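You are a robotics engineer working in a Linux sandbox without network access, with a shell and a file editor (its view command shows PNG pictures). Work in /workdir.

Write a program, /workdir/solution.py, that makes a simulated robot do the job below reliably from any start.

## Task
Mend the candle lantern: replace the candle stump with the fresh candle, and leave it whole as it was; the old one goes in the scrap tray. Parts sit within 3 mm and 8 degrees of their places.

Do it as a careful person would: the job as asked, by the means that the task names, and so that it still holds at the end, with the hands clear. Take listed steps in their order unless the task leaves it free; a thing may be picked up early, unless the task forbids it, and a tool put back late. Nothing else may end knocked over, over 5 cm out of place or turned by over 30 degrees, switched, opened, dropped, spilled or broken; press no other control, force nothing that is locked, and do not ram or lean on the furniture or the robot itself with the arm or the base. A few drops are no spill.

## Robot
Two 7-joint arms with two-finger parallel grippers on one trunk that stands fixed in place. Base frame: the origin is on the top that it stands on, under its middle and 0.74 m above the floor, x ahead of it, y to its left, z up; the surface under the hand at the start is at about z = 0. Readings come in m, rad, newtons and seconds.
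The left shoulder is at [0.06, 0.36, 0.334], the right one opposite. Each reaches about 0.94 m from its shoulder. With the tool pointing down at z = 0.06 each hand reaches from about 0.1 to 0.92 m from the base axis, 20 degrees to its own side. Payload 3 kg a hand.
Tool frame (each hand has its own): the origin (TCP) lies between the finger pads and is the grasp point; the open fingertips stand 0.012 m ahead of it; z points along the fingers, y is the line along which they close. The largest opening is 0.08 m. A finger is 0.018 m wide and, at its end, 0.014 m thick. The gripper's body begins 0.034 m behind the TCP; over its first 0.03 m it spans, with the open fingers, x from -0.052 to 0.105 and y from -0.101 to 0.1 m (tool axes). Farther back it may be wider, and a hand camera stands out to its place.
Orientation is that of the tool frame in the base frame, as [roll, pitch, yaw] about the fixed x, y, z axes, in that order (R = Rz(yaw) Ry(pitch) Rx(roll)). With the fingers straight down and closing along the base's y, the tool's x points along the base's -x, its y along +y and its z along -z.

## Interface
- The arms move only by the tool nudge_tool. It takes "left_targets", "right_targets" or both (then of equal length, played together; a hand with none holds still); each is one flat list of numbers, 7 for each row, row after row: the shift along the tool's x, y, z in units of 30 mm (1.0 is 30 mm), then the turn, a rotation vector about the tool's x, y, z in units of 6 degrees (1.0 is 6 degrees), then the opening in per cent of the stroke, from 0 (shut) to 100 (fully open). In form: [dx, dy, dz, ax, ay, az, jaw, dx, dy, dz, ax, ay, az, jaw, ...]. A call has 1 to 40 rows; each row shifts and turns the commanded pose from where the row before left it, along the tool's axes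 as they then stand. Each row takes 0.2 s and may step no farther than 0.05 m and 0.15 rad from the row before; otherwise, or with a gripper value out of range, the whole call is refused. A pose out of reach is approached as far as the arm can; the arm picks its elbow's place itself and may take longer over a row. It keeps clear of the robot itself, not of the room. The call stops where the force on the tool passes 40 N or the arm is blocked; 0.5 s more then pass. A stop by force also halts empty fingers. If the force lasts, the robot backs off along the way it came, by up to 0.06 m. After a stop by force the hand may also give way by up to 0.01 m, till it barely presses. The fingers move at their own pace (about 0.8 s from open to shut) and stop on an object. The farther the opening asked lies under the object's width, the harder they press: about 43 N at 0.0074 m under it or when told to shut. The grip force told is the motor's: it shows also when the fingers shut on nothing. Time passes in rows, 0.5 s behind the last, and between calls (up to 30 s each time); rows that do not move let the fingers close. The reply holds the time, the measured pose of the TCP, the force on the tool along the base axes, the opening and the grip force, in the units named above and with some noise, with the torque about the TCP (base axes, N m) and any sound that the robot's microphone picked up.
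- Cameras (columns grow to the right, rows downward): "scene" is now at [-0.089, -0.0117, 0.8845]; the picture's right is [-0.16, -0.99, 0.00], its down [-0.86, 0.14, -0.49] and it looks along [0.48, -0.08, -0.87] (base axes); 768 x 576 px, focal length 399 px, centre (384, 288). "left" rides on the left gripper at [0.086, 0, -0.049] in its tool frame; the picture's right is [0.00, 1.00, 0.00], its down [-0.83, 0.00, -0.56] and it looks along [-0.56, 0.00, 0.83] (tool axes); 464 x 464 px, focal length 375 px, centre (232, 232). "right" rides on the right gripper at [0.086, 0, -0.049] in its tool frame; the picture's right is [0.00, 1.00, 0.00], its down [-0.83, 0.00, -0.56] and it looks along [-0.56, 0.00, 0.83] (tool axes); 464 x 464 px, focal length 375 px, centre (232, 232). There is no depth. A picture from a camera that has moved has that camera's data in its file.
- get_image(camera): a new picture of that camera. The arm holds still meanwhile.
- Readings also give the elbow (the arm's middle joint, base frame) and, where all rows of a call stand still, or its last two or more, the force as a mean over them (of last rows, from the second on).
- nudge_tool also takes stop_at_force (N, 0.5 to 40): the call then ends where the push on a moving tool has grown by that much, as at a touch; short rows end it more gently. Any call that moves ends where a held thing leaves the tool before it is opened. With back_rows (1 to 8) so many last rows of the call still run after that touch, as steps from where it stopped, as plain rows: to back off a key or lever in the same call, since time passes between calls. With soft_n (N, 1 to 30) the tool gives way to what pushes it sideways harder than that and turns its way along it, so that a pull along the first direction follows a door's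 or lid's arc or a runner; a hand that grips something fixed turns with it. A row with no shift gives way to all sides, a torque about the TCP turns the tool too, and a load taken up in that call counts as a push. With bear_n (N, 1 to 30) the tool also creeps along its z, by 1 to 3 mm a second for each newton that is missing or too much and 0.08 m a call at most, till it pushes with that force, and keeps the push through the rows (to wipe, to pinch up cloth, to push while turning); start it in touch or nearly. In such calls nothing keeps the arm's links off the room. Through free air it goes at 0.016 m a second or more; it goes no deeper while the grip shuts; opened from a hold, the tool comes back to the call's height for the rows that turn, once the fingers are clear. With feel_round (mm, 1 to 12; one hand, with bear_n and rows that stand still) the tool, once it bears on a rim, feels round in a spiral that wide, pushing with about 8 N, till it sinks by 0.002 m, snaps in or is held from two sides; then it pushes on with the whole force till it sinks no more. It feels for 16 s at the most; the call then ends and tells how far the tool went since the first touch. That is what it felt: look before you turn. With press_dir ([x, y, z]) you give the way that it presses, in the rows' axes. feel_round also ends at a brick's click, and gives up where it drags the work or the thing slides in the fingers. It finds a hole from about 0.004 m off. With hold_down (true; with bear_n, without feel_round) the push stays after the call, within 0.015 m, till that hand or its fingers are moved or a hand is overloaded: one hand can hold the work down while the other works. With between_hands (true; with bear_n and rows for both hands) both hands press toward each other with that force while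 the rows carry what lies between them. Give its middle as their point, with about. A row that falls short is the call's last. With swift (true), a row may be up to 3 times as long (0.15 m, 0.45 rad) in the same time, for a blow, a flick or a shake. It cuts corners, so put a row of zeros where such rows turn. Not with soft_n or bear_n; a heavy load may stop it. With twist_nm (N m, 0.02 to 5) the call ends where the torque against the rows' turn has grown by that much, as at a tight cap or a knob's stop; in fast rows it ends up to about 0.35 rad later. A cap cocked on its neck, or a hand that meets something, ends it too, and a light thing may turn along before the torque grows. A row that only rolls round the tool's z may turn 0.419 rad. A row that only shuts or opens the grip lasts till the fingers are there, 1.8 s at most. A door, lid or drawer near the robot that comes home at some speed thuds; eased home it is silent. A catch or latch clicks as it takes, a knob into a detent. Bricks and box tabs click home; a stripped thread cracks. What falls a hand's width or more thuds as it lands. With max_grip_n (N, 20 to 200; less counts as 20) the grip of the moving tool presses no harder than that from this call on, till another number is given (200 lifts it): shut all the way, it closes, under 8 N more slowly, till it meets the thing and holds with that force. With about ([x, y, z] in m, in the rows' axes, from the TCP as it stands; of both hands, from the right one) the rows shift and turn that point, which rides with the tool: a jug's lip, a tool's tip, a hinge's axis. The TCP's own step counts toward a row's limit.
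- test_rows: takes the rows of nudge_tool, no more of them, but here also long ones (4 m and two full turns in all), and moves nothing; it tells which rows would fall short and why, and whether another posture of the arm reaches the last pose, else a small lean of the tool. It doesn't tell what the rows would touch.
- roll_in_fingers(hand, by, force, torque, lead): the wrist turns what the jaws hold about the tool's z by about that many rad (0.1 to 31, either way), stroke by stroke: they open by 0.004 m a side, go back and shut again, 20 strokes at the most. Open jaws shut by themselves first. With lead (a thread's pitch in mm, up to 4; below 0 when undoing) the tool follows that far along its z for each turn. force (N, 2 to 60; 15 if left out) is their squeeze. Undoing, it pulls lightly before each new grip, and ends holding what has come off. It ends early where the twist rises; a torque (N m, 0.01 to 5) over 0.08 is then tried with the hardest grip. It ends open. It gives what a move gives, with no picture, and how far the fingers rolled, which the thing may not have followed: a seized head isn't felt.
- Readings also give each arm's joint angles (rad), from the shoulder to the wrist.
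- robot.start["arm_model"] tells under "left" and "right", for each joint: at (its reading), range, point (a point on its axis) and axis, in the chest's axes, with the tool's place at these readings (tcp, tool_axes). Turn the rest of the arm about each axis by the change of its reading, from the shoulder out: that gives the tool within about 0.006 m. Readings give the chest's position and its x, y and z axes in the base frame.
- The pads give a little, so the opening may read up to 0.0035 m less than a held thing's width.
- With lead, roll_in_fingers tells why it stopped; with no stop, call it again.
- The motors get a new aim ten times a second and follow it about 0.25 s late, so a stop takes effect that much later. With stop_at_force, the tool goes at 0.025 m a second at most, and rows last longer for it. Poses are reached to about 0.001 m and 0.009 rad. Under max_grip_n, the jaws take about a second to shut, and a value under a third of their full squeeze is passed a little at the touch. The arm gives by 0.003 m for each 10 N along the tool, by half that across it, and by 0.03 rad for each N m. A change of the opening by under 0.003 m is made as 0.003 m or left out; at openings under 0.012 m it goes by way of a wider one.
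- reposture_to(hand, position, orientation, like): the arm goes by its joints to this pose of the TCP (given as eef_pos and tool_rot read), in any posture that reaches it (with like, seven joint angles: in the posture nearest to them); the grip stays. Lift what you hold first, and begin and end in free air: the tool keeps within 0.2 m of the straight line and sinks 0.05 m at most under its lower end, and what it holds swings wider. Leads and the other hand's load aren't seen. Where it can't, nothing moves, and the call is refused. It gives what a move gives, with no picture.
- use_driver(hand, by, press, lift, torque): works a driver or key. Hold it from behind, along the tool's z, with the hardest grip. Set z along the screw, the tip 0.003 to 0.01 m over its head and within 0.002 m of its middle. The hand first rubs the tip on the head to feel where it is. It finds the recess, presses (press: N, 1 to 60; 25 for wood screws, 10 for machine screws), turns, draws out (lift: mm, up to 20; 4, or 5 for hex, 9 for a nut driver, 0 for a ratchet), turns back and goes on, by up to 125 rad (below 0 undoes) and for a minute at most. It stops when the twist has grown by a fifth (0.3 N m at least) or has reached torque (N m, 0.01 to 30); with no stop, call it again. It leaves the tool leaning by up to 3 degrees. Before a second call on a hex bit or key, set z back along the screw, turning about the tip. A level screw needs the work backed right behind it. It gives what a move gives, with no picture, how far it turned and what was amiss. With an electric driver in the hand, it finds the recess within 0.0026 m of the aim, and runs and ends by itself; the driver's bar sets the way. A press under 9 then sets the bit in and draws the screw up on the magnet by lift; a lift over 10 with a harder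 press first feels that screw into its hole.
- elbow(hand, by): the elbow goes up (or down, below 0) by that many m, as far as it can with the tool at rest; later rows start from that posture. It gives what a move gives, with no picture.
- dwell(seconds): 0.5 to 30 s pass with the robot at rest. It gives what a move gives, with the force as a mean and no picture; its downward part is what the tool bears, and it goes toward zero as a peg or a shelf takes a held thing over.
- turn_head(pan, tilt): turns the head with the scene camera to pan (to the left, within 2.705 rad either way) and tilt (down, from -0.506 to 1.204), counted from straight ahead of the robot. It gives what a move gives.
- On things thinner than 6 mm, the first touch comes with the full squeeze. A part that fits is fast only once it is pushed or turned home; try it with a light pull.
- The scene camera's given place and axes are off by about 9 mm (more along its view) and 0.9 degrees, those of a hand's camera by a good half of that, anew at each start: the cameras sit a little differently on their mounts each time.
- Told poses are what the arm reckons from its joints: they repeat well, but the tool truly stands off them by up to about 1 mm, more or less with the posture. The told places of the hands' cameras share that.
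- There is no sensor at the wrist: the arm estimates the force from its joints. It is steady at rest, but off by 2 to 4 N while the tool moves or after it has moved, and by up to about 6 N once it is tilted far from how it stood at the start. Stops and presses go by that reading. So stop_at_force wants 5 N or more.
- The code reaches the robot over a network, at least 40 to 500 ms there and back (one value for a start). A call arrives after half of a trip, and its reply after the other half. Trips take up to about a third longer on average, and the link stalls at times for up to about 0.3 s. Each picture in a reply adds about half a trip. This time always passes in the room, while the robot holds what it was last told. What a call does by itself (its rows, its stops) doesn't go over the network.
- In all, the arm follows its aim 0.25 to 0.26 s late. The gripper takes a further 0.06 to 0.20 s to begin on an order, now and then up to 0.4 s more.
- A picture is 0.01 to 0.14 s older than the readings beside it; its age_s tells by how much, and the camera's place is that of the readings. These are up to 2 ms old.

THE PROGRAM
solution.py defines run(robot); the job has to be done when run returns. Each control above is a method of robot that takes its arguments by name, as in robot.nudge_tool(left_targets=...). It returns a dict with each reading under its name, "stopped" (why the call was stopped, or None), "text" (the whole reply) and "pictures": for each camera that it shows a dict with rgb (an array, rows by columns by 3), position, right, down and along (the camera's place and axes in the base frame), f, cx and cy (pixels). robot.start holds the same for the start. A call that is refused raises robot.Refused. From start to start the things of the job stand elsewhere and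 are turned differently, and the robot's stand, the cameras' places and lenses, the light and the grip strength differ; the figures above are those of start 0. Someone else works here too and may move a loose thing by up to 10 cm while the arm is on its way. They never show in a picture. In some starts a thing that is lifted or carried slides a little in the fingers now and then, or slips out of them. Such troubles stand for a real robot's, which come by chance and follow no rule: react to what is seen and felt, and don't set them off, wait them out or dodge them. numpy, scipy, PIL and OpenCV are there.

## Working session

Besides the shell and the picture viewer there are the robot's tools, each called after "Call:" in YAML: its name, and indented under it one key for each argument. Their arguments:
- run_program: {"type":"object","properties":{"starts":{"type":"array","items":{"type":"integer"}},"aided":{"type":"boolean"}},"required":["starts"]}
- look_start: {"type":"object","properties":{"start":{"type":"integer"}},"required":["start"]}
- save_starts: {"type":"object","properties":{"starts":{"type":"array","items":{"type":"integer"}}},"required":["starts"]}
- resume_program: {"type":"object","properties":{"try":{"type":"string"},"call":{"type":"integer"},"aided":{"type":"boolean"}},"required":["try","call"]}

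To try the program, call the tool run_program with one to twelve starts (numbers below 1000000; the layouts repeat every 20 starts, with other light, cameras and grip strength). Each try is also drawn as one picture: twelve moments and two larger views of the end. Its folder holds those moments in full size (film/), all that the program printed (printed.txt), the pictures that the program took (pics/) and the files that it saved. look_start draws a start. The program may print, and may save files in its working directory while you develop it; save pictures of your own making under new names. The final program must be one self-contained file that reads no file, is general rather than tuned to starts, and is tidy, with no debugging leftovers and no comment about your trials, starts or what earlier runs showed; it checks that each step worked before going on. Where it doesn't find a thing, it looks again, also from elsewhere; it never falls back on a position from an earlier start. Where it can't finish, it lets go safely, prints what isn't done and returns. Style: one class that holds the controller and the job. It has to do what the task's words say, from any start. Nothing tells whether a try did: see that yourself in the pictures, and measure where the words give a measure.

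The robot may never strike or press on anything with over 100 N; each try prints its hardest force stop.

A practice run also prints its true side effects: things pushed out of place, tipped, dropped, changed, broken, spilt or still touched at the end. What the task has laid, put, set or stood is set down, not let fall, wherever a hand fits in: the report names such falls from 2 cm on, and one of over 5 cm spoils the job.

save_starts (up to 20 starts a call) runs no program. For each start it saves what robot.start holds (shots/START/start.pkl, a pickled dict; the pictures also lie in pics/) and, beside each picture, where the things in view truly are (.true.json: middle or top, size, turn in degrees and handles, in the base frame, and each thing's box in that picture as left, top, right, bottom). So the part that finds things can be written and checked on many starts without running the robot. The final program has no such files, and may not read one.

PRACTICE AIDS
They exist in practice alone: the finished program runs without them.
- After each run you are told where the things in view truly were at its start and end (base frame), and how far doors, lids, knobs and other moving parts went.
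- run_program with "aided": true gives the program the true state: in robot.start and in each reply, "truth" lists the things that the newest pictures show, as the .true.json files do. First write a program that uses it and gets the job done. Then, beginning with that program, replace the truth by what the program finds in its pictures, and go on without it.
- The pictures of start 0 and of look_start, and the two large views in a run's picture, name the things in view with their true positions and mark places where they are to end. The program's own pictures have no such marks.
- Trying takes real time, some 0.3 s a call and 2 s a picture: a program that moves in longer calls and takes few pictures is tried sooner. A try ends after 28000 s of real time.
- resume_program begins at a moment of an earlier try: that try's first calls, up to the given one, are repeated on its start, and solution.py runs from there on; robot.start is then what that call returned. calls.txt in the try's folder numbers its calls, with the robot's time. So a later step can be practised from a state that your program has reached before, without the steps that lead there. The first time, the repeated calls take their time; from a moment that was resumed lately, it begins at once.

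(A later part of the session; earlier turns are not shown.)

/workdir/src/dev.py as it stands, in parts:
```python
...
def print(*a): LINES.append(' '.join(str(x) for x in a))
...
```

```bash
cd /workdir && cat src/c_motion.py src/dev.py
```

```text
    # ---------------------------------------------------------------- the arms

    def call(self, control, **arguments):
        try:
            reply = getattr(self.robot, control)(**arguments)
        except self.robot.Refused as refusal:
            raise RuntimeError(f"{control} was refused: {refusal}") from refusal
        if "left_eef_pos" in reply:
            self.reading = reply
        if self.held:
            self.at[self.held] = self.pose() @ self.grasp
        return reply

    def pose(self, hand=None):
        hand = hand or self.hand
        turn = Rotation.from_euler("xyz", self.reading[hand + "_tool_rot"]).as_rotvec()
        return motion([*self.reading[hand + "_eef_pos"], *turn]) @ DOWN @ np.linalg.inv(self.lean[hand])

    def set_lean(self, angle):
        """Have the empty hand lean about the line of its fingers, from its next upright pose on."""
        lean = motion([0, 0, 0.01 * abs(angle), 0, angle, 0])
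        self.aim[self.hand] = self.aim[self.hand] @ self.lean[self.hand] @ np.linalg.inv(lean)
        self.lean[self.hand] = lean

    def gap(self):
        return self.reading[self.hand + "_finger_gap"]

    def set_jaw(self, opening):
        self.jaw = 100 * min(opening / 0.08, 1.0)
        self.call("nudge_tool", **{self.hand + "_targets": [0.0] * 6 + [self.jaw]})

    def follow(self, goals, step=0.03, **guard):
        """Go through the poses in straight lines, gently up and down. Tells whether the move was stopped."""
        path, rows, tool = [self.aim[self.hand]], [], self.lean[self.hand] @ DOWN
        for goal in goals:
            start, whole = path[-1], between(path[-1], goal)
            climb = abs(goal - start)[2, 3] / (0.009 if self.held else 0.016)
            count = int(max(np.linalg.norm(whole[:3]) / step, np.linalg.norm(whole[3:]) / 0.12, climb)) + 1
            path.extend(start @ motion(np.outer(np.arange(1, count + 1) / count, whole)))
        for behind, ahead in zip(path, path[1:]):
            row = between(behind @ tool, ahead @ tool)
            rows.append([*row[:3] / 0.03, *row[3:] / np.radians(6), self.jaw])
        for first in range(0, len(rows), 40):
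            targets = {self.hand + "_targets": np.ravel(rows[first:first + 40]).tolist()}
            stopped = self.call("nudge_tool", **targets, **guard)["stopped"]
            end = path[min(first + 40, len(rows))]
            miss = between(end, self.pose())
            if stopped or np.linalg.norm(miss[:3]) > 0.02:
                break
        lost_track = stopped or np.linalg.norm(miss[:3]) > 0.004
        self.aim[self.hand] = self.pose() if lost_track else end @ motion(miss / 2)
        if self.held and stopped:
            self.call("dwell", seconds=0.5)
        if self.held and self.gap() < self.grip_width[self.held] - 0.008:
            name, self.held = self.held, None
            self.fallen.add(name)
            self.settle(name)
            raise RuntimeError(f"the {name} slipped out of the fingers")
        return bool(stopped)

    def move(self, *goals, within=0.004, **options):
        """Go through the poses and settle on the last one, or raise."""
        for _ in range(4):
            if self.follow(goals, **options):
                raise RuntimeError(f"the {self.hand} hand was stopped on its way")
            goals = goals[-1:]
            miss = np.linalg.norm(between(goals[0], self.pose()) * [1, 1, 1, 0.1, 0.1, 0.1])
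            if miss < within or miss > 0.03:
                break
        if miss > max(within, 0.005):
            self.blocked[self.hand].append(goals[0])
            raise RuntimeError(f"the {self.hand} hand fell {miss:.3f} m short")

    def lift_to(self, z, **options):
        goal = self.aim[self.hand].copy()
        goal[2, 3] = z
        self.move(goal, **options)

    @staticmethod
    def polar(hand, x, y, yaw):
        """Distance and bearing from the shoulder, and the last joint's angle for that yaw."""
        dx, dy = x - SHOULDER[hand][0], y - SHOULDER[hand][1]
        bearing = np.arctan2(dy, dx)
        return np.hypot(dx, dy), bearing, wrap(SIDE[hand] * (yaw - bearing) - np.mean(TWIST)) + np.mean(TWIST)

    def slack(self, hand, xy):
        """How far these places lie inside the hand's reach, away from the other arm, and not behind the mast."""
        own, other = (np.linalg.norm(xy - SHOULDER[side], axis=-1) for side in (hand, OTHER[hand]))
        mast = np.linalg.norm(np.linspace(SHOULDER[hand], xy, 25), axis=-1).min(0)
        return np.min([own - REACH[0], REACH[1] - own, other - 0.18, mast - 0.12], 0)

    def stretch(self, hand, xy):
        """The lean by which a hand that looks away from its shoulder gets to a place too near or too far."""
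        distance = self.polar(hand, *xy, 0)[0]
        return 0.3 * np.sign(np.clip(distance, *REACH) - distance)

    def reachers(self, xy):
        slack = {hand: self.slack(hand, xy) for hand in SIDE}
        return [hand for hand in SIDE if slack[hand] >= min(0, max(slack.values()))]

    def obstacles(self):
        robot = [("mast", upright(0, 0, 0, np.pi / 2))] + [("arm base", upright(*xy, 0)) for xy in SHOULDER.values()]
        return [(name, apply(pose, self.clouds[name])) for name, pose in [*self.at.items(), *robot]]

    def overhang(self, hand, stances, leave_out=()):
        """For rows of x, y, yaw: how far each obstacle point lies beside each part of the hand and its load,
        and at which height of the TCP it is level with that part's underside."""
        clouds = [cloud for name, cloud in self.obstacles() if name not in (self.held, *leave_out)]
        points = np.vstack([np.empty((0, 3)), *clouds])
        x, y, yaw = np.asarray(stances).T[..., None]
        dx, dy = points[:, 0] - x, points[:, 1] - y
        ahead, aside = dx * np.cos(yaw) + dy * np.sin(yaw), np.abs(dy * np.cos(yaw) - dx * np.sin(yaw))
        parts = [(np.hypot(np.maximum(back - ahead, ahead - front).clip(0), (aside - half).clip(0)), underside)
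                 for back, front, half, underside in HAND_BOXES]
        bearing = self.polar(hand, x, y, yaw)[1]
        parts.append((np.hypot(dx + 0.088 * np.cos(bearing), dy + 0.088 * np.sin(bearing)) - 0.07, 0.14))
        if self.held:
            load = apply(self.grasp, self.clouds[self.held])
            parts.append((np.hypot(dx, dy) - np.hypot(*load[:, :2].T).max(), self.grasp[2, 3]))
        return (np.hstack([beside.clip(0) for beside, _ in parts]),
                np.hstack([points[:, 2] - underside for _, underside in parts]))

    def headroom(self, stances):
        """For rows of x, y, yaw: the lowest height of the TCP at which the hand and its load clear everything."""
        beside, level = self.overhang(self.hand, stances, ("mast", "arm base"))
        floor = -self.grasp[2, 3] if self.held else 0.013
        return np.where(beside < 0.025, level, floor).max(1, initial=floor) + CLEARANCE.get(self.held, 0.035)

    def clear_height(self):
        pose = self.pose()
        return self.headroom([(*pose[:2, 3], yaw_of(pose))])[0]

    def failed_yaws(self, hand, xy):
        return [yaw_of(pose) for pose in self.blocked[hand] if np.linalg.norm(pose[:2, 3] - xy) < 0.04]

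    def ease(self, hand, xy, z, yaws, leave_out=()):
        """Rate yaws of the hand at a place, by the room that it has there and by the wrist's twist."""
        beside, level = self.overhang(hand, [(*xy, yaw) for yaw in yaws], leave_out)
        room = np.hypot(beside, (z - level).clip(0)).min(1)
        twist = self.polar(hand, *xy, yaws)[2]
        ease = np.minimum(room, 0.03 + 0.2 * room.clip(0, 0.08)) - 0.002 * np.abs(twist - np.mean(TWIST))
        for yaw in self.failed_yaws(hand, xy):
            ease[np.abs(wrap(yaws - yaw)) < 0.6] *= 0.3
        return np.where((twist > TWIST[0]) & (twist < TWIST[1]), ease, -1)

    def travel(self, goal, within=0.004):
        """Go round the shoulder to a pose, or to as low over it as is safe. A load is carried low."""
        self.make_way(OTHER[self.hand], goal[:2, 3])
        if self.pose()[2, 3] > HIGHEST + 0.05:
            self.lift_to(HIGHEST, within=0.05)
        here = self.aim[self.hand]
        ends = [self.polar(self.hand, *pose[:2, 3], yaw_of(pose)) for pose in (here, goal)]
        chord = (goal - here)[:2, 3]
        share = np.linspace(0, 1, int(max(np.hypot(*chord) / 0.025, abs(ends[1][2] - ends[0][2]) / 0.11)) + 2)
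        distance, bearing, twist = (np.array(ends[0]) + np.outer(share, np.subtract(ends[1], ends[0]))).T
        arc = SHOULDER[self.hand] + distance[:, None] * np.c_[np.cos(bearing), np.sin(bearing)]
        routes = []
        for bulge in (0, 0.15, -0.15, 0.3, -0.3, 0.5, -0.5) if self.held else (0,):
            route = np.c_[arc + bulge * np.outer(np.sin(np.pi * share), chord[::-1] * [1, -1]),
                          bearing + SIDE[self.hand] * twist]
            if not bulge or self.slack(self.hand, route[:, :2]).min() >= min(0, self.slack(self.hand, arc).min()):
                heights = self.headroom(route)
                routes.append((heights.mean() + 0.05 * abs(bulge), heights, route))
        _, heights, route = min(routes, key=lambda option: option[0])
        heights = maximum_filter1d(heights, 3)
        if self.held:
            heights = heights.clip(min(here[2, 3], goal[2, 3]))
            heights[-1] = max(heights[-1], goal[2, 3])
            heights = np.minimum(np.maximum.accumulate(heights), np.maximum.accumulate(heights[::-1])[::-1])
        else:
            heights = np.maximum(heights.max(), np.linspace(here[2, 3], goal[2, 3], len(share)))
        if heights[0] > here[2, 3] + 0.01:
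            self.lift_to(heights[0], within=within)
        self.move(*(upright(x, y, z, yaw) for (x, y, yaw), z in zip(route, heights)), within=within)
        lowest = max(goal[2, 3], self.clear_height())
        if lowest < heights[-1] - 0.002:
            self.lift_to(lowest, within=within)

    def rise_clear(self):
        """Go straight up till the hand, and what it holds, is clear."""
        z = min(self.clear_height(), CRUISE)
        if z > self.pose()[2, 3]:
            self.lift_to(z, step=0.015, within=0.01)

    def reposture(self, hand, facing, bend):
        """Keep an empty hand where it is, but turn its shoulder to face that way. A refusal does no harm."""
        pose = self.pose(hand)
        _, bearing, twist = self.polar(hand, *pose[:2, 3], yaw_of(pose))
        like = [-SIDE[hand] * facing, 0, SIDE[hand] * (facing - bearing), bend, 0, 3.2 - bend, twist]
        try:
            self.call("reposture_to", hand=hand, position=pose[:3, 3].tolist(), like=np.array(like).tolist(),
                      orientation=Rotation.from_matrix((pose @ DOWN)[:3, :3]).as_euler("xyz").tolist())
        except RuntimeError:
            return
        self.aim[hand] = self.pose(hand)

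    def unwind(self):
        """Bring a drifted elbow back into the arm's plane, if the hand is empty and high up."""
        joints, pose = self.reading[self.hand + "_joint angles"], self.pose()
        if abs(joints[2]) > 0.7 and not self.held and pose[2, 3] > CRUISE - 0.01:
            self.reposture(self.hand, self.polar(self.hand, *pose[:2, 3], 0)[1], joints[3])

    def make_way(self, idle, xy):
        """Turn the idle arm's shoulder so that its narrow side faces a place nearby."""
        distance, bearing, _ = self.polar(idle, *xy, 0)
        joints = self.reading[idle + "_joint angles"]
        if distance < 0.32 and abs(wrap(bearing + SIDE[idle] * joints[0], np.pi)) > 0.35:
            self.reposture(idle, bearing, joints[3])

    def stow(self, hand):
        """Raise an empty hand up and out to its side."""
        rest = upright(0.23, SIDE[hand] * 0.73, 0.74, SIDE[hand] * 1.1)
        if np.linalg.norm((self.pose(hand) - rest)[:3, 3]) > 0.05:
            working, self.hand = self.hand, hand
            self.travel(upright(*rest[:2, 3], HIGHEST, yaw_of(rest)), within=0.05)
            self.move(rest, within=0.05)
            self.hand = working

    def use(self, hand):
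        """Make this the working hand, with the other one stowed."""
        self.stow(OTHER[hand])
        self.hand = hand
        self.unwind()

import pickle, time, traceback
np.set_printoptions(precision=1, suppress=True, linewidth=200)
NM = {'foot': 'lantern foot', 'candle': 'fresh candle', 'tray': 'scrap tray', 'leaflet': 'leaflet', 'cap': 'smoke cap', 'chimney': 'glass chimney', 'stump': 'candle stump'}
HH = {'foot': .0125, 'candle': .032, 'leaflet': .133, 'cap': .026, 'chimney': .0875, 'stump': .029, 'tray': .004}
TRUTH = False
LINES = []
def print(*a): LINES.append(' '.join(str(x) for x in a))
class Dev(LanternMender):
    def __init__(s, robot):
        s.log = []; s.last = {}; s.truth = {}; s.n = 0; s.t0 = time.time()
        super().__init__(robot)
    def call(s, control, **a):
        r = super().call(control, **a); s.n += 1
        if r.get('stopped') and 'as much as was asked' not in r['stopped']: print(f'   [{s.n}] t={s.reading["time"]} STOP', r['stopped'][:90], 'z', s.pose()[2, 3].round(4), 'gap', s.gap())
        for k in r:
            if control != 'get_image' and ('leant' in k or 'reach' in k or 'heard' in k or 'sound' in k or 'micro' in k): print(f'   [{s.n}] NOTE', k, r[k])
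        for t in r.get('truth') or []:
            for k, n in NM.items():
                if t['name'] == n and 'centre' in t:
                    c = np.array(t['centre']); held = k == s.held
                    if held: c = apply(np.linalg.inv(s.pose()), c); t = dict(t, tilt=round(abs(t['tilt'] - np.degrees(np.arccos(min(1, s.pose()[2, 2]))))))
                    now = (held, c, t['yaw'] - np.degrees(yaw_of(s.pose())) * held, t['tilt'])
                    old = s.last.get(k)
                    if old and old[0] == held and (np.linalg.norm(old[1] - c) > 0.0022 or abs(wrap(now[2] - old[2], 360)) > 2.5 or abs(old[3] - now[3]) > 2):
                        print(f'   [{s.n}] !!! TRUE', 'SLIDE' if held else 'MOVE', k, old[1] * 1000, '->', c * 1000, 'yaw', round(wrap(now[2] - old[2], 360)), 'tilt', old[3], now[3], 'hand', s.pose()[:3, 3] * 1000, 'gap', s.gap())
                    s.last[k] = now
        if control == 'get_image':
            s.truth = {k: t for t in r.get('truth') or [] for k, n in NM.items() if t['name'] == n}
            cam = a['camera']; p = {k: v for k, v in r['pictures'][cam].items() if k != 'rgb'}
            import sys
            f = sys._getframe(); st = []
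            while f: st.append(f.f_code.co_name); f = f.f_back
            s.log.append(dict(n=s.n, cam=cam, pic=p, truth=s.truth, at=dict(s.at), on=dict(s.on), held=s.held, grasp=s.grasp.copy(), mount=dict(s.mount), hand=s.hand,
                              reading={k: v for k, v in s.reading.items() if k not in ('pictures', 'truth', 'arm_model')}, where=[w for w in st[2:7] if w not in ('transfer', 'mend', 'run')][:2]))
        return r
    def err(s, name):
        t = s.truth.get(name)
        if not t: return ''
        c = apply(s.at[name], np.array([0, 0, HH[name]]))
        if s.tilt[name]:
            a = np.radians(s.tilt[name]); k = HH[name] - WAIST[name][0]; c = apply(s.at[name], np.array([-k * np.sin(a), 0, s.grip_height[name] - 0.003 + k * np.cos(a)]))
        tilt = np.degrees(np.arccos(min(1, s.at[name][2, 2])))
        return f"err {(c - t.get('centre', t.get('top'))) * 1000} yaw {np.degrees(wrap(yaw_of(s.at[name]) - np.radians(t['yaw']), np.pi / 2)):.1f} tilt {tilt:.1f}/{t.get('tilt')}"
    def fit(s, *a):
        r = super().fit(*a); s.shares = getattr(s, 'shares', []) + [round(float(r[1]), 2)]; return r
    def edges(s, *a):
        r = super().edges(*a)
        if a[-1] == 1: s.shares = s.shares + [len(r[0][1])]
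        return r
    def spot(s, view, name, *a):
        s.shares = []; ok = super().spot(view, name, *a)
        print(f'   [{s.n}] {s.log[-1]["where"]} spot {name} {ok} {"LYING %d" % s.tilt[name] if s.tilt[name] else ""} {s.shares if len(s.shares) < 13 else s.shares[:1] + [max(s.shares[i:i + 4]) for i in range(len(s.shares) - 12, len(s.shares), 4)]}', s.err(name), f'z={s.pose()[2,3]:.3f}'); return ok
    def spot_held(s, view):
        s.shares = []; g = s.grasp; r = super().spot_held(view)
        print(f'   [{s.n}] held {s.held} {s.shares} d={(s.grasp - g)[:3, 3] * 1000}', s.err(s.held), 'gap', s.gap()); return r
    def adjust_mount(s, names, sg):
        ok = super().adjust_mount(names, sg)
        print('   mount', len(ok), len(sg), s.hand, between(np.eye(4), s.mount[s.hand]) * 1000, s.err(names)); return ok
    def survey(s):
        super().survey(); print('   survey', {n: (s.at[n][:2, 3] * 1000, s.err(n)) for n in ('foot', 'candle', 'tray', 'leaflet') if n in s.at}, len(s.bare))
    def transfer(s, name, goal):
        print(f'== {name} -> {goal} call {s.n} t={s.reading["time"]} real {time.time() - s.t0:.0f}'); return super().transfer(name, goal)
    def pick(s, name, turn):
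        super().pick(name, turn); print(f'   [{s.n}] picked', 'SLID' * bool(abs(s.grasp[2, 3] + s.grip_height[name]) > 0.003), name, s.hand, 'gap', s.gap(), s.grasp[:3, 3] * 1000, 'q', np.array(s.reading[s.hand + '_joint angles']))
    def follow(s, goals, step=0.03, **g):
        r = super().follow(goals, step, **g)
        if g.get('stop_at_force') == 10:
            T = s.truth; rel = ''
            print(f'   [{s.n}] probe {s.held}', between(goals[-1], s.pose())[:3] * 1000, 'FREE' if (s.pose() - goals[-1])[2, 3] < 0.0011 else 'CAUGHT')
        return r
    def tip_up(s, name):
        print(f'   [{s.n}] TIP', name, s.hand, s.tilt[name], s.at[name][:2, 3], s.polar(s.hand, *s.at[name][:2, 3], yaw_of(s.at[name]))); super().tip_up(name)
    def insert(s, spin):
        try: return super().insert(spin)
        except RuntimeError: print('   insert raised'); raise
    def touch_down(s, goal):
        r = super().touch_down(goal); print(f'   [{s.n}] touch', round(r * 1000, 1), s.held, s.err(s.held), 'at', goal[:3, 3] * 1000, 'xy off', (s.pose() - goal)[:2, 3] * 1000); return r
def run(robot):
    d = Dev(robot)
    try: d.mend()
    except BaseException: print(traceback.format_exc())
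    finally:
        print('END calls', d.n, 'pics', len(d.log), 't', d.reading['time'], 'real', round(time.time() - d.t0))
        open('dev.txt', 'w').write('\n'.join(LINES) + '\n')
        pickle.dump(d.log, open('log.pkl', 'wb'))
```

```bash
cd /workdir && cat src/d_job.py
```

```text
    # ---------------------------------------------------------------- finding things

    def overview(self, pan=0.0):
        """A picture of the table from the head, with both arms out of the way."""
        for hand in SIDE:
            self.stow(hand)
            self.make_way(hand, SHOULDER[hand] + (0.2, -0.15 * SIDE[hand]))
        self.call("turn_head", pan=pan, tilt=1.1)
        return self.look("scene")

    def survey(self):
        """Find everything roughly, and the bare parts of the table."""
        areas = {"leaflet": (upright(0.58, 0, 0, -np.pi / 2), 0.3), "foot": (upright(0.35, 0, 0), 0.5),
                 "tray": (upright(0.35, 0, 0, np.pi / 2), 0.55), "candle": (upright(0.35, 0, 0), 0.55)}
        for pan in (0.0, -0.4, 0.4):
            view = self.overview(pan)
            for name in [name for name in areas if name not in self.at]:
                pose, share = self.scan(view, name, *areas[name])
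                if share > 0.35:
                    self.at[name] = pose
                    self.at.update({part: pose @ upright(0, 0, SEAT_HEIGHT[part]) for part in self.stack(name)[1:]})
            self.bare = self.bare if self.bare is not None else self.bare_places(view)
            if all(name in self.at for name in areas):
                return
        missing = [name for name in ("foot", "tray", "candle") if name not in self.at]
        if missing:
            raise RuntimeError("can't find the " + " or the ".join(missing))

    def bare_places(self, view):
        """Places that have nothing but the table's colour for 6 cm around."""
        points = grid(np.arange(0.04, 0.72, 0.01), np.arange(-0.6, 0.605, 0.01), [0]).reshape(68, -1, 3)
        colour = self.sample(view["tones"], self.project(view, points))[..., :2]
        table = np.nanmedian(colour[8:40, 20:-20].reshape(-1, 2), 0)
        bare = (np.abs(colour - table) < 0.07).all(2).astype(np.uint8)
        bare = cv2.erode(bare, cv2.getStructuringElement(cv2.MORPH_ELLIPSE, (13, 13)), borderValue=0)
        return points[::2, ::2, :2][bare[::2, ::2] > 0]

    def viewpoint(self, name, z, back=0.0, aside=0.0):
        """The easiest pose of the hand from which it sees a thing."""
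        xy = self.at[name][:2, 3]
        poses = [upright(*xy, z, yaw) @ upright(-back, aside, 0) for yaw in np.radians(np.arange(0, 360, 15))]
        return max(poses, key=lambda pose: self.ease(self.hand, pose[:2, 3], z, np.array([yaw_of(pose)]))[0]
                   + min(0, self.slack(self.hand, pose[:2, 3]))
                   - 0.002 * abs(wrap(yaw_of(pose) - yaw_of(self.pose()))))

    def anchor(self, name):
        """The thing by which a part is measured: the foot gives the place of the seated glass and stump."""
        return "foot" if name in {"chimney", "stump"} - self.handled else name

    def look_round(self, name):
        """Look for a thing from above, and from other sides if it isn't seen. Tells whether it was."""
        z = max(CRUISE, self.at[name][2, 3] + 0.15)
        stances = [(z, 0.06, 0), (z, 0.15, 0), (z, 0.06, 0.13), (z, 0.06, -0.13)]
        if name == "candle" and self.on[name] == "foot":  # its brass pan is only made out from close by there
            stances.insert(0, (0.135, 0, 0))
        for stance in stances:
            self.travel(self.viewpoint(name, *stance), within=0.1)
            self.unwind()
            view = self.look()
            if all(self.spot(view, thing) for thing in dict.fromkeys((self.stack(name)[0], self.anchor(name)))):
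                if name in self.handled:
                    self.settle(name)
                return True
        return False

    def find(self, name, hand=None):
        """Find a thing with a hand that reaches it, or else with the head."""
        hands = self.reachers(self.at[name][:2, 3])
        self.set_lean(0)
        self.use(hand or (self.hand if self.hand in hands else hands[0]))
        if self.hand not in self.calibrated:
            self.calibrate(name)
        if not self.look_round(name):
            self.fallen.add(name)
            self.spot(self.overview(), self.anchor(name), 0.4)
            raise RuntimeError(f"the {name} isn't where it was")

    def survey_poses(self, name):
        """Poses from which the working hand sees a thing: from high up, then from all round."""
        yield self.viewpoint(name, CRUISE + 0.04, back=0.07)
        xy = self.at[name][:2, 3]
        z = max(self.top(part) for part in self.stack(name)) + (0.2 if name == "tray" else 0.065)
        yaws = self.polar(self.hand, *xy, 0)[1] + SIDE[self.hand] * np.linspace(TWIST[0] + 0.2, TWIST[1] - 0.2, 15)
        ease = self.ease(self.hand, xy, z, yaws)
        yaws = yaws[ease >= min(0.02, np.median(ease))]
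        middle = yaws[len(yaws) // 2]
        for yaw, back, aside in ((middle, 0.07, 0), (yaws[0], 0.01, 0), (middle, 0.01, 0.04),
                                 (middle, 0.01, -0.04), (yaws[-1], 0.01, 0)):
            pose = upright(*xy, z, yaw) @ upright(-back, aside, 0)
            if self.slack(self.hand, pose[:2, 3]) > min(0, self.slack(self.hand, xy)) - 0.03:
                yield pose

    def calibrate(self, wanted):
        """Work out how the working hand's camera sits on its mount, from several views of a clear-cut thing."""
        names = [name for name in ("foot", "candle", "cap", "tray") if self.stack(name)[0] == name
                 and self.slack(self.hand, self.at[name][:2, 3]) > 0] or self.stack(wanted)[:1]
        name = names[self.disagreements // 2 % len(names)]
        before, sightings, agreeing = self.at[name], [], []
        parts = [name] + ["cap"] * ("cap" not in self.handled and name == "foot")
        shifts = grid(*[np.arange(-8, 9) * 0.002] * 2, [0])
        self.mount[self.hand] = np.eye(4)
        for stance in self.survey_poses(name):
            self.travel(stance, within=0.15)
            self.unwind()
            view = self.look()
            if not sightings:
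                self.spot(view, name)
            for part in parts:
                anchors = [upright(0, 0, z) @ self.at[part] for z in (-0.009, 0, 0.009)]
                freedom = np.vstack([self.standing(part), [0, 0, 0.01, 0, 0, 0]])
                pose, share = self.search(view, self.unhidden(view, part), part, anchors, shifts, freedom)
                if share > 0.4:
                    seen = np.linalg.solve(view["pose"] @ self.mount[self.hand], pose[:, 3])[:3]
                    sightings.append((view["pose"], seen, self.at[part][2, 3]))
                    agreeing = self.adjust_mount(name, sightings)
        if len(agreeing) < 3 * len(parts) + 1:
            self.disagreements += 1
            self.spot(self.overview(), name, 0.4)
            raise RuntimeError(f"the views of the {name} don't agree")
        self.adjust_mount(name, agreeing)
        if not self.calibrated:
            offset = upright(*(self.at[name] - before)[:3, 3].clip(-0.035, 0.035))
            for other in set(self.at) - set(self.stack(name)):
                self.at[other] = offset @ self.at[other]
            self.bare = self.bare + offset[:2, 3]
        self.calibrated.add(self.hand)

    def adjust_mount(self, name, sightings):
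        """Take the camera's offset and the thing's place that fit the sightings best; give those that agree.
        A sighting is the camera's told pose, a point of the thing's axis as it saw it, and that point's height."""
        spread = np.array([0.004, 0.004, 0.007, 0.008, 0.008, 0.008])
        eyes, seen, heights = map(np.array, zip(*sightings))
        distance = np.linalg.norm(seen, axis=1, keepdims=True)
        rays, doubt_in_depth = seen / distance, 1 - 1 / np.hypot(1, 25 * distance ** 2)

        def misses(x):
            points = np.array([[*x[6:] / 1000, z, 1] for z in heights])
            miss = np.linalg.solve(eyes @ motion(x[:6] * spread), points[..., None])[:, :3, 0] - seen
            return 1000 * (miss - doubt_in_depth * rays * (miss * rays).sum(1, keepdims=True))

        x = least_squares(lambda x: np.r_[misses(x).ravel(), x[:6]], np.r_[np.zeros(6), 1000 * self.at[name][:2, 3]],
                          loss="soft_l1", f_scale=2).x
        self.mount[self.hand] = motion(x[:6] * spread)
        self.believe(name, upright(*x[6:] / 1000, self.at[name][2, 3], yaw_of(self.at[name])))
        return [sighting for sighting, miss in zip(sightings, misses(x)) if np.linalg.norm(miss) < 4]

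    def top(self, name):
        return apply(self.at[name], self.clouds[name])[:, 2].max()

    # ---------------------------------------------------------------- choosing places

    def tray_spot(self, hand):
        """The pose in the tray nearest its middle that the hand reaches well."""
        spots = [self.at["tray"] @ upright(x, 0, TRAY_FLOOR) for x in np.linspace(-0.035, 0.035, 15)]
        best = max(spots, key=lambda pose: min(self.slack(hand, pose[:2, 3]), 0.04)
                   - 0.1 * np.linalg.norm((pose - self.at["tray"])[:2, 3]))
        return upright(*best[:3, 3])

    def free_spot(self, name, hands):
        """A bare place that these hands reach, near the thing and by a clear way, but clear of the work to come."""
        ways = np.linspace(self.at[name][:2, 3], self.bare, 12)
        score = -0.3 * np.linalg.norm(ways[-1] - ways[0], axis=1)
        for hand in hands:
            score += 10 * np.minimum(self.slack(hand, self.bare) - 0.04, 0)
        for other, cloud in self.obstacles():
            if other != name and self.on.get(other) != "foot":
                apart = KDTree(cloud[:, :2]).query(ways)[0]
                wanted = 0.19 if "chimney" in (name, other) and other in ("foot", "candle", "chimney") else 0.12
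                wanted += {"arm base": 0.06, "mast": 0.015}.get(other, 0)
                score += 10 * np.minimum(apart[-1] - wanted + 0.04, 0) + 2 * np.minimum(apart[-1] - wanted, 0)
                score += 2 * np.minimum(apart.min(0) - 0.09, 0) * (name == "chimney")
        if name not in SQUARE:
            ends = [self.at["candle"], self.tray_spot("left")]
            if name == "cap":
                ends.append(self.free_spot("chimney", hands) if self.on["chimney"] == "foot" else self.at["chimney"])
            for end in ends:
                apart = KDTree(np.linspace(self.at["foot"][:2, 3], end[:2, 3], 12)).query(self.bare)[0]
                score += np.minimum(apart - (0.2 if name == "chimney" else 0.13), 0)
        return upright(*self.bare[score.argmax()], 0, yaw_of(self.at[name]))

    def leaning_room(self, name, hand, stances):
        """For rows of x, y, yaw: how much room and reach an arm has to spare for leaning its hand far over there."""
        xy, yaw = np.asarray(stances)[:, :2], np.asarray(stances)[:, 2]
        distance, _, twist = self.polar(hand, *xy.T, yaw)
        rooms = [self.slack(hand, xy) - 0.03, 0.14 - np.abs(distance - 0.53), 0.1 * (0.7 - np.abs(twist + 1.75))]
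        others = np.vstack([cloud for other, cloud in self.obstacles() if other != name])
        for ahead, inward, z, radius in LEANING_ARM:
            centre = xy + ahead * np.c_[np.cos(yaw), np.sin(yaw)]
            centre += inward * (SHOULDER[hand] - centre)
            apart = KDTree(others.clip(max=(1, 1, z))).query(np.c_[centre, np.full(len(xy), z)])[0]
            rooms += [apart - radius, self.bare[:, 0].max() - centre[:, 0]]
        return np.min(rooms, 0)

    def tipping_spot(self, name, hand):
        """A pose on the bare table at which a lying part can be tipped up, and the room to spare there."""
        stances = np.vstack([np.c_[self.bare, np.full(len(self.bare), yaw)] for yaw in np.radians(range(0, 360, 15))])
        room = self.leaning_room(name, hand, stances).clip(max=0.03)
        best = (room - 0.02 * np.linalg.norm(stances[:, :2] - self.at[name][:2, 3], axis=1)).argmax()
        return upright(*stances[best, :2], 0, stances[best, 2]), room[best]

    def can_tip(self, name):
        """Whether a part lies so that the working hand can tip it up where it is."""
        stance = (*self.at[name][:2, 3], yaw_of(self.at[name]))
        return self.tilt[name] and (self.leaning_room(name, self.hand, [stance])[0]
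                                    > min(0, self.tipping_spot(name, self.hand)[1] - 0.015))

    def seat(self, name):
        """Where a part belongs in the lantern."""
        return self.at["foot"] @ upright(0, 0, SEAT_HEIGHT[name], 0 if name in SQUARE else -(self.spin or 0))

    def destination(self, name, goal, hand):
        """What this hand can bring a part to, and its pose there: the goal, or a place to hand it over."""
        if self.tilt[name]:
            return "table", self.tipping_spot(name, hand)[0]
        if goal == "table":
            return goal, self.free_spot(name, [hand])
        pose = self.tray_spot(hand) if goal == "tray" else self.seat(name)
        if hand in self.reachers(pose[:2, 3]):
            return goal, pose
        return "table", self.free_spot(name, SIDE)

    def spins(self, name, onto, pose, hand, turn):
        """Rate the spins that a part may be given at a pose, for a hand that is turned by `turn` against it."""
        count = 4 if name in SQUARE and onto == "foot" else 24
        spins = np.arange(count) * 2 * np.pi / count
        leave_out = [name] + (self.stack("foot") if onto == "foot" else [])
        z = pose[2, 3] + self.grip_height[name]
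        ease = self.ease(hand, pose[:2, 3], z, yaw_of(pose) + spins + turn, leave_out)
        if self.tilt[name]:
            ease *= 1 - 0.3 * np.abs(wrap(spins))
        elif name not in SQUARE:
            ease[0] += 0.01
        return spins[ease.argmax()], ease.max()

    def grips(self, name, hand):
        """Turns of the hand against a part, each with its ease and with how awkward a grip it would give."""
        pose = self.at[name]
        turns = np.radians(np.arange(0, 360, 15))
        askew = np.abs(wrap(turns, np.pi) if self.tilt[name] else wrap(turns, np.pi / 2) * (name in SQUARE))
        allowed = askew < (0.01 if self.on[name] == "foot" else 0.6)
        z = pose[2, 3] + self.grip_height[name]
        ease = self.ease(hand, pose[:2, 3], z, yaw_of(pose) + turns, self.stack(name))
        aslant = np.abs(pose[2, 1] * np.cos(turns) - pose[2, 0] * np.sin(turns))
        astray = np.abs(self.polar(hand, *pose[:2, 3], yaw_of(pose) + turns)[2] * self.stretch(hand, pose[:2, 3]))
        return zip(turns[allowed], ease[allowed], (askew + 0.3 * aslant + 0.3 * astray)[allowed])

    def plan(self, name, goal, hands):
        """Whether there is room at a part, and the hand and its turn that suit both taking and setting it down."""
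        xy, options = self.at[name][:2, 3], []
        for hand in hands:
            strain = 0.2 * (hand not in self.reachers(xy)) + 0.1 * len(self.failed_yaws(hand, xy))
            onto, target = self.destination(name, goal, hand)
            for turn, ease, awkward in self.grips(name, hand):
                setting = self.spins(name, onto, target, hand, turn)[1]
                merit = min(ease, setting) + 0.3 * (ease + setting) + 0.1 * (onto == goal) + 0.04 * (hand == self.hand)
                options.append((ease > 0.002, merit - strain - awkward, hand, turn))
        has_room, _, hand, turn = max(options)
        return has_room, hand, turn

    def making_room(self, name, goal):
        """Steps that would give a hand more room at a part."""
        for part in ("chimney", "cap"):
            if part != name and np.linalg.norm((self.at[part] - self.at[name])[:2, 3]) < 0.22:
                if self.on[part] == "table":
                    return [(part, "table")]
                if name == "cap":
                    return [(part, "table"), (name, "table")] + [(part, "foot")] * (goal == "foot")
        raise RuntimeError(f"there is no room for a hand at the {name}")

    # ---------------------------------------------------------------- handling

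    def recheck(self, view, name):
        """Measure a thing again, and raise if it has gone, moved far, or lies another way."""
        before, tilt = self.at[name], self.tilt[name]
        if not self.spot(view, name):
            raise RuntimeError(f"lost sight of the {name}")
        change = between(before, self.at[name])
        if np.hypot(*change[:2]) > 0.012:
            raise RuntimeError(f"the {name} has moved by {np.hypot(*change[:2]):.3f} m")
        if self.tilt[name] != tilt or (tilt and abs(change[5]) > 0.3):
            raise RuntimeError(f"the {name} doesn't lie as it seemed to")

    def close_on(self, name, turn, lean=0.0):
        """Bring the fingers round a part, with a look from above it and one from there, and shut them on it."""
        def grip(above=0.0):
            return self.at[name] @ upright(0, 0, self.grip_height[name] + above, turn)

        hover = self.top(name) + 0.05 - grip()[2, 3]
        self.travel(grip(hover))
        self.move(grip(hover))
        self.recheck(self.look(), self.anchor(name))
        self.move(grip(hover - 0.025), within=0.001)
        self.move(grip(), within=0.0015, stop_at_force=14)
        if self.on[name] != "rim":
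            self.recheck(self.look(), self.anchor(name))
            self.move(grip() @ motion([0, 0, 0, 0, lean, 0]), within=0.0008)
        self.set_jaw(0)
        self.handled.add(name)
        if not -0.006 < self.gap() - self.grip_width[name] < (0.02 if name in SQUARE or self.tilt[name] else 0.006):
            raise RuntimeError(f"the fingers closed to {self.gap():.4f} m, not on the {name}")

    def tip_up(self, name):
        """Turn a lying part about the line of the fingers, far enough for it to come to stand when it is let go."""
        back, over = np.radians(LEAN * min(1, (self.tilt[name] - 15) / np.ptp(LEAN)))
        self.close_on(name, 0, back)
        base = upright(*self.pose()[:2, 3], 0, yaw_of(self.pose()))
        _, front, _, underside = HAND_BOXES[-1]
        lowest = max(front * np.sin(over) - underside * np.cos(over), 0.015) + 0.003
        self.move(*(base @ motion([0, 0, 0.06, 0, lean, 0]) for lean in (back, over)), step=0.008, stop_at_force=20)
        self.follow([base @ motion([0, 0, lowest, 0, over, 0])], step=0.002, stop_at_force=8)
        self.set_jaw(0.08)
        self.move(self.aim[self.hand] @ upright(0, 0, 0.06), base @ upright(0.05, 0, 0.13), step=0.01)
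        self.model(name)

    def pick(self, name, turn):
        lean = self.stretch(self.hand, self.at[name][:2, 3])
        self.set_lean(lean)
        self.close_on(name, turn)
        if not self.tilt[name]:
            self.fallen.discard(name)
        self.grasp = np.linalg.inv(self.pose()) @ self.at[name]
        self.grasp[1, 3] = 0
        askew = name in SQUARE and self.gap() > GRIP_WIDTH[name] + 0.0015
        self.sure_grip = self.on[name] == "table" and not askew and not lean
        if name in SQUARE and not askew:
            self.grasp = self.grasp @ upright(0, 0, 0, -wrap(yaw_of(self.grasp), np.pi / 2))
        self.held, self.on[name], self.sunk = name, "hand", 0.0
        self.lift_to(self.pose()[2, 3] + 0.02, step=0.008)
        self.rise_clear()
        self.spot_held(self.look())

    def fetch(self, name, goal, doubtful):
        """Take a part up with the hand that suits it, after a look at where it is to go if that is in doubt.
        Tells whether there was room for that."""
        xy = self.at[name][:2, 3]
        hands = [hand for hand in SIDE if self.slack(hand, xy) > (-0.05 if self.stretch(hand, xy) else -0.02)]
        has_room, hand, turn = self.plan(name, goal, hands or self.reachers(xy))
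        doubtful = doubtful and self.destination(name, goal, hand)[0] != "table"
        if has_room and (hand != self.hand or doubtful):
            for thing in [goal] * doubtful + [name]:
                self.find(thing, hand)
            if np.linalg.norm(self.at[name][:2, 3] - xy) > 0.02:
                raise RuntimeError(f"the {name} has moved")
            has_room, _, turn = self.plan(name, goal, [hand])
        if has_room:
            self.pick(name, turn)
        return has_room

    def hand_at(self, pose, above=0.0):
        """The pose of the hand that brings the held part to a pose, or over it."""
        return upright(0, 0, above) @ pose @ np.linalg.inv(self.grasp)

    def touch_down(self, goal):
        """Lower the hand till its load bears. Gives how far above the goal that was."""
        for force in (8, 14):
            touched = self.follow([upright(0, 0, -self.sunk - 0.014) @ goal], step=0.0015, stop_at_force=force)
            above = (self.pose() - goal)[2, 3]
            if not touched or above < 0.002:
                break
        return above

    def insert(self, spin):
        """Fit the held part into the lantern, and tell whether it sank to the depth of its seat. Each place is
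        first tried lightly, so that a part which catches neither tips in the fingers nor drags the foot."""
        def stance(above, aside=(0, 0)):
            return self.hand_at(self.seat(self.held) @ spin, above) @ upright(*aside, 0)

        def height():
            return (self.pose() - stance(0))[2, 3]

        view = self.look()
        self.spot_held(view)
        self.recheck(view, "foot")
        self.move(stance(max(height(), 0.018)), within=0.001)
        self.move(stance(0.018), step=0.005, within=0.001, stop_at_force=14)
        view = self.look()
        self.spot_held(view)
        self.spot(view, "foot", 0.01)
        rim, shallow = SEAT_DEPTH[self.held], 0
        for aside in SPIRAL * SPIRAL_SCALE[self.held]:
            self.move(stance(rim + 0.002, aside), step=0.004, within=0.0004, stop_at_force=14)
            self.follow([stance(rim - 0.0022, aside)], step=0.001, stop_at_force=10)
            if height() < rim - 0.0011:
                above = self.touch_down(stance(0, aside))
                if any(-0.005 < above + slide < (0.003 if self.sunk else 0.0015) for slide in (0, self.sunk)):
                    return True
                shallow += 1
            self.lift_to(stance(rim + 0.002)[2, 3], within=0.002)
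            if shallow > 2:  # it goes in but stops short, so the grip isn't what it is taken to be
                break
        return False

    def place(self, goal):
        """Set the held part down at the goal, or on the table if it doesn't go there."""
        name = self.held
        onto, target = self.destination(name, goal, self.hand)
        spin, ease = self.spins(name, onto, target, self.hand, -yaw_of(self.grasp))
        if (ease <= 0 and onto != "table") or (onto == "foot" and not self.sure_grip):
            return self.place("table")
        spin = upright(0, 0, 0, spin)
        self.travel(self.hand_at(target @ spin, 0.02))
        if onto != "foot":
            self.spot_held(self.look())
            if self.touch_down(self.hand_at(target @ spin)) > (0.012 if onto == "tray" else 0.032):
                raise RuntimeError(f"the {name} came to rest too high")
        elif not self.insert(spin):
            print(f"The {name} doesn't sink into its seat; taking a new grip.")
            self.rise_clear()
            return self.place("table")
        self.held = None
        self.settle(name)
        if (name, onto) == ("chimney", "foot"):
            self.handled.discard(name)
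        self.set_jaw(self.grip_width[name] + 0.016)
        self.lift_to(max(self.top(name) + 0.02, self.pose()[2, 3]), step=0.015)
        self.jaw = 100.0
        self.lift_to(self.top(name) + 0.07)

    def is_set(self, name, goal):
        """Whether a part was seen where it should be. The glass is the hardest to measure."""
        if self.on[name] != goal or goal != "foot":
            return self.on[name] == goal and not self.tilt[name]
        miss = between(self.seat(name), self.at[name])
        askew = abs(wrap(miss[5], np.pi / 2)) * (name in SQUARE)
        return np.hypot(*miss[:2]) < (0.007 if name == "chimney" else 0.004) and askew < 0.12

    def back_off(self):
        """Go straight up to where the hand, and what it holds, is clear."""
        if not self.held:
            self.set_jaw(0.08)
        self.rise_clear()

    def transfer(self, name, goal):
        """Bring a part to the table, the tray or the foot, and see that it is there.
        If there is no room to take it, give the steps that are to be done instead."""
        placed, troubles = False, 0
        for _ in range(18):
            try:
                if troubles:
                    self.back_off()
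                if self.held and troubles in (1, 2) and self.destination(name, goal, self.hand)[0] != "table":
                    self.look_round(goal)
                if not self.held:
                    self.find(name)
                    if (placed or goal == "tray") and self.is_set(name, goal):
                        return []
                    placed = False
                    if self.can_tip(name):
                        self.tip_up(name)
                        placed = True
                        continue
                    if not self.fetch(name, goal, goal == "tray" or troubles > 0):
                        return self.making_room(name, goal) + [(name, goal)]
                    troubles = 0
                self.place(goal if troubles < 2 else "table")
                placed = True
            except RuntimeError as trouble:
                print(f"Bringing the {name} to the {goal}: {trouble}.")
                troubles += 1
        raise RuntimeError(f"couldn't bring the {name} to the {goal}")

    # ---------------------------------------------------------------- the job

    def mend(self):
        steps = [("cap", "table"), ("chimney", "table"), ("stump", "tray"),
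                 ("candle", "foot"), ("chimney", "foot"), ("cap", "foot")]
        try:
            self.survey()
            self.hand = max(SIDE, key=lambda hand: sum(
                weight * np.clip(self.slack(hand, pose[:2, 3]), 0, 0.04) for weight, pose in
                ((3, self.at["foot"]), (1, self.at["candle"]), (1, self.tray_spot(hand)))))
            for _ in range(16):
                if steps:
                    steps[:1] = self.transfer(*steps[0])
        except Exception as trouble:
            print(f"Stopped: {trouble}.")
        self.withdraw()
        if steps:
            print("Not done: " + ", ".join(f"the {name} to the {goal}" for name, goal in steps) + ".")
        else:
            print("The lantern is whole again with the fresh candle; the stump is in the scrap tray.")

    def withdraw(self):
        """Set down whatever is still held, and take the hand clear."""
        for _ in range(3):
            try:
                self.back_off()
                if self.held:
                    self.place("table")
                self.lift_to(max(self.pose()[2, 3], CRUISE + 0.08))
                return
            except RuntimeError as trouble:
                print(f"While withdrawing: {trouble}.")
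```

```bash
cd /workdir && cat runs/040_start5009/printed.txt; ls runs/040_start5009
```

```text
Bringing the candle to the foot: the candle has moved by 0.083 m.
Bringing the chimney to the foot: the chimney slipped out of the fingers.
The lantern is whole again with the fresh candle; the stump is in the scrap tray.
calls.txt
film
film.png
pics
printed.txt
solution.py
```

Call:
run_program:
  starts: [5009]
  aided: true

```text
start 5009: the program ran to its end; ended at 356 s after 220 calls; force stops 0; side effects: none; picture: runs/041_start5009/film.png
truly, at the start (base frame, m): lantern foot middle [0.355, 0.017, 0.013], turned -13.0 degrees; fresh candle middle [0.367, 0.185, 0.032], turned 137.0 degrees; glass chimney middle [0.355, 0.017, 0.104], turned -13.0 degrees; smoke cap middle [0.355, 0.017, 0.209], turned -13.0 degrees; candle stump middle [0.355, 0.017, 0.045], turned -13.0 degrees; scrap tray top [0.31, -0.31, 0.004], turned -90.0 degrees; leaflet middle [0.579, -0.059, 0.133], turned -81.0 degrees
truly, at the end (base frame, m): lantern foot middle [0.355, 0.017, 0.013], turned -13.0 degrees; fresh candle middle [0.355, 0.017, 0.048], turned 167.0 degrees; glass chimney middle [0.354, 0.016, 0.104], turned -14.0 degrees; smoke cap middle [0.355, 0.017, 0.209], turned -10.0 degrees; candle stump middle [0.31, -0.309, 0.033], turned -76.0 degrees; scrap tray top [0.31, -0.31, 0.004], turned -90.0 degrees; leaflet middle [0.579, -0.059, 0.133], turned -81.0 degrees
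```

```bash
cd /workdir && grep -E "TRUE|Bringing|==|picked|touch|END" runs/041_start5009/dev.txt | cut -c1-220; echo; cat runs/040_start5009/calls.txt | cut -c1-170 | sed -n 150,260p
```

```text
== cap -> table call 8 t=26.4 real 17
   [35] picked  cap left gap 0.0148 [ -0.1   0.  -48.2] q [ 0.2 -0.2  0.7  2.5  0.2  0.9 -1.1]
   [41] touch -0.0 cap err [ -0.3  -1.7 -25. ] yaw 13.2 tilt 0.1/0 at [193.7 -81.5  48.2] xy off [-0.  -2.4]
== chimney -> table call 48 t=107.8 real 41
   [61] picked  chimney left gap 0.0532 [   0.8    0.  -157. ] q [ 1.  -0.2 -0.1  2.5 -0.   0.9 -0.7]
   [65] touch 0.5 chimney err [  0.2   0.6 -32. ] yaw 12.9 tilt 0.3/0 at [393.7 438.8 157. ] xy off [-1.6 -0.6]
== stump -> tray call 70 t=142.3 real 55
   [89] picked  stump left gap 0.0479 [ -0.   -1.5 -32.4] q [ 0.8  0.2  0.   2.6 -0.   0.4 -0.9]
   [94] touch 0.2 stump err [ -0.6   1.3 -31.8] yaw 1.0 tilt 0.1/0 at [ 310.1 -310.4   36.4] xy off [0.2 0.6]
== candle -> foot call 99 t=192.3 real 74
   [113] picked  candle left gap 0.0498 [ -0.1  -1.  -38. ] q [ 0.5  0.1  0.   2.9 -0.   0.2 -0.2]
   [127] touch 0.6 candle err [  0.9  -0.5 -17.4] yaw 0.0 tilt 0.4/0 at [354.9  16.8  54. ] xy off [0.2 0.3]
== chimney -> foot call 132 t=234.5 real 91
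   [146] picked  chimney left gap 0.0536 [  -1.     0.  -156.8] q [ 0.2 -0.4 -0.5  2.9 -0.3  0.7 -0.5]
   [159] touch 0.3 chimney err [ -0.9   0.7 -18.2] yaw 14.0 tilt 0.2/0 at [354.5  16.1 172.8] xy off [-0.1  0.7]
== cap -> foot call 164 t=280.4 real 109
Bringing the cap to the foot: the cap slipped out of the fingers.
   [199] picked  cap left gap 0.0148 [ -0.3   0.  -48.8] q [ 1.   0.3  0.3  2.5 -0.2  0.4 -0.4]
   [213] touch 0.2 cap err [ -0.2  -0.5 -18.8] yaw 9.9 tilt 0.1/1 at [354.9  16.7 231.8] xy off [ 0.1 -0.5]
END calls 220 pics 53 t 356.2 real 138

150 259.6 s nudge_tool
151 260.4 s nudge_tool
152 262.0 s nudge_tool
153 263.8 s nudge_tool
154 264.9 s dwell
155 266.0 s nudge_tool
156 267.2 s nudge_tool
157 268.6 s nudge_tool
158 271.1 s nudge_tool
159 271.2 s get_image
160 273.2 s nudge_tool
161 278.2 s nudge_tool
162 278.3 s get_image
163 280.6 s nudge_tool
164 281.5 s nudge_tool
165 281.6 s get_image
166 282.7 s nudge_tool
167 283.6 s nudge_tool
168 285.9 s nudge_tool
169 286.0 s get_image
170 286.9 s nudge_tool
171 288.6 s nudge_tool
172 289.8 s nudge_tool
173 290.9 s nudge_tool
174 291.0 s get_image
175 292.9 s nudge_tool
176 294.0 s dwell
177 295.6 s nudge_tool
178 296.8 s nudge_tool
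179 299.5 s nudge_tool
180 299.6 s get_image
181 303.2 s nudge_tool
182 303.3 s get_image
183 307.3 s nudge_tool
184 307.4 s get_image
185 309.5 s nudge_tool
186 310.4 s nudge_tool
187 310.5 s get_image
188 311.6 s nudge_tool
189 313.9 s nudge_tool
190 314.0 s get_image
191 314.9 s nudge_tool
192 315.7 s nudge_tool
193 317.5 s nudge_tool
194 318.8 s nudge_tool
195 319.8 s nudge_tool
196 319.9 s get_image
197 325.5 s nudge_tool
198 325.6 s get_image
199 326.7 s nudge_tool
200 330.5 s nudge_tool
201 330.6 s get_image
202 331.8 s nudge_tool
203 332.6 s nudge_tool
204 333.5 s nudge_tool
205 334.3 s nudge_tool
206 336.0 s nudge_tool
207 338.2 s nudge_tool
208 339.3 s dwell
209 340.5 s nudge_tool
210 341.7 s nudge_tool
211 343.1 s nudge_tool
212 345.2 s nudge_tool
213 345.3 s get_image
214 347.6 s nudge_tool
215 347.9 s get_image
216 350.8 s reposture_to
217 353.7 s nudge_tool
218 355.5 s nudge_tool
219 356.3 s nudge_tool
220 356.5 s get_image
221 357.6 s nudge_tool
222 359.3 s nudge_tool
223 359.4 s get_image
224 360.3 s nudge_tool
225 361.1 s nudge_tool
226 361.9 s nudge_tool
227 363.3 s nudge_tool
228 364.6 s nudge_tool
229 365.4 s nudge_tool
230 365.5 s get_image
231 367.1 s nudge_tool
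232 372.7 s nudge_tool
233 372.9 s get_image
234 373.9 s nudge_tool
235 374.7 s nudge_tool
236 375.9 s nudge_tool
237 376.0 s get_image
238 377.2 s nudge_tool
239 378.0 s nudge_tool
240 378.8 s nudge_tool
241 379.6 s nudge_tool
242 381.3 s nudge_tool
243 383.5 s nudge_tool
244 384.7 s dwell
245 385.7 s nudge_tool
246 386.7 s nudge_tool
247 388.6 s nudge_tool
248 390.1 s nudge_tool
249 390.2 s get_image
250 391.1 s nudge_tool
251 392.8 s nudge_tool
```

```bash
cd /workdir && cat > solution.py <<'E'
def run(robot):
    r = robot.get_image(camera="left")
    print(r["left_eef_pos"], r["left_tool_rot"], r["left_finger_gap"])
    for t in r.get("truth") or []:
        if "chimney" in t["name"]: print(t)
E
sed -n 135,156p runs/040_start5009/calls.txt
```

```text
135 245.5 s nudge_tool
136 246.3 s nudge_tool
137 247.5 s nudge_tool
138 248.3 s nudge_tool
139 249.2 s nudge_tool
140 250.8 s nudge_tool
141 251.6 s nudge_tool
142 252.4 s nudge_tool
143 253.2 s nudge_tool
144 254.0 s nudge_tool
145 254.9 s nudge_tool
146 256.3 s nudge_tool
147 257.1 s nudge_tool
148 257.9 s nudge_tool
149 258.8 s nudge_tool
150 259.6 s nudge_tool
151 260.4 s nudge_tool
152 262.0 s nudge_tool
153 263.8 s nudge_tool
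154 264.9 s dwell
155 266.0 s nudge_tool
156 267.2 s nudge_tool
```

Call:
resume_program:
  try: "040_start5009"
  call: 176
  aided: true

```text
start 5009: the program crashed; ended at 294 s after 1 calls; force stops 0; side effects: none; picture: runs/042_start5009/film.png
truly, at the start (base frame, m): lantern foot middle [0.355, 0.017, 0.013], turned -13.0 degrees; fresh candle middle [0.367, 0.185, 0.032], turned 137.0 degrees; glass chimney middle [0.355, 0.017, 0.104], turned -13.0 degrees; smoke cap middle [0.355, 0.017, 0.209], turned -13.0 degrees; candle stump middle [0.355, 0.017, 0.045], turned -13.0 degrees; scrap tray top [0.31, -0.31, 0.004], turned -90.0 degrees; leaflet middle [0.579, -0.059, 0.133], turned -81.0 degrees
truly, at the end (base frame, m): lantern foot middle [0.355, 0.017, 0.013], turned -13.0 degrees; fresh candle middle [0.354, 0.017, 0.048], turned 167.0 degrees; glass chimney middle [0.417, 0.402, 0.088], turned -35.0 degrees; smoke cap middle [0.195, -0.082, 0.026], turned -13.0 degrees; candle stump middle [0.311, -0.31, 0.033], turned -76.0 degrees; scrap tray top [0.31, -0.31, 0.004], turned -90.0 degrees; leaflet middle [0.579, -0.059, 0.133], turned -81.0 degrees
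Traceback (most recent call last):
  File "solution.py", line 3, in run
    print(r["left_eef_pos"], r["left_tool_rot"], r["left_finger_gap"])
          ~^^^^^^^^^^^^^^^^
KeyError: 'left_eef_pos'
```

Call:
resume_program:
  try: "040_start5009"
  call: 172
  aided: true

```text
start 5009: the program crashed; ended at 290 s after 1 calls; force stops 0; side effects: lantern glass is still touched; picture: runs/043_start5009/film.png
truly, at the start (base frame, m): lantern foot middle [0.355, 0.017, 0.013], turned -13.0 degrees; fresh candle middle [0.367, 0.185, 0.032], turned 137.0 degrees; glass chimney middle [0.355, 0.017, 0.104], turned -13.0 degrees; smoke cap middle [0.355, 0.017, 0.209], turned -13.0 degrees; candle stump middle [0.355, 0.017, 0.045], turned -13.0 degrees; scrap tray top [0.31, -0.31, 0.004], turned -90.0 degrees; leaflet middle [0.579, -0.059, 0.133], turned -81.0 degrees
truly, at the end (base frame, m): lantern foot middle [0.355, 0.017, 0.013], turned -13.0 degrees; fresh candle middle [0.354, 0.017, 0.048], turned 167.0 degrees; glass chimney middle [0.393, 0.437, 0.108], turned -13.0 degrees; smoke cap middle [0.195, -0.082, 0.026], turned -13.0 degrees; candle stump middle [0.311, -0.31, 0.033], turned -76.0 degrees; scrap tray top [0.31, -0.31, 0.004], turned -90.0 degrees
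Traceback (most recent call last):
  File "solution.py", line 3, in run
    print(r["left_eef_pos"], r["left_tool_rot"], r["left_finger_gap"])
          ~^^^^^^^^^^^^^^^^
KeyError: 'left_eef_pos'
```

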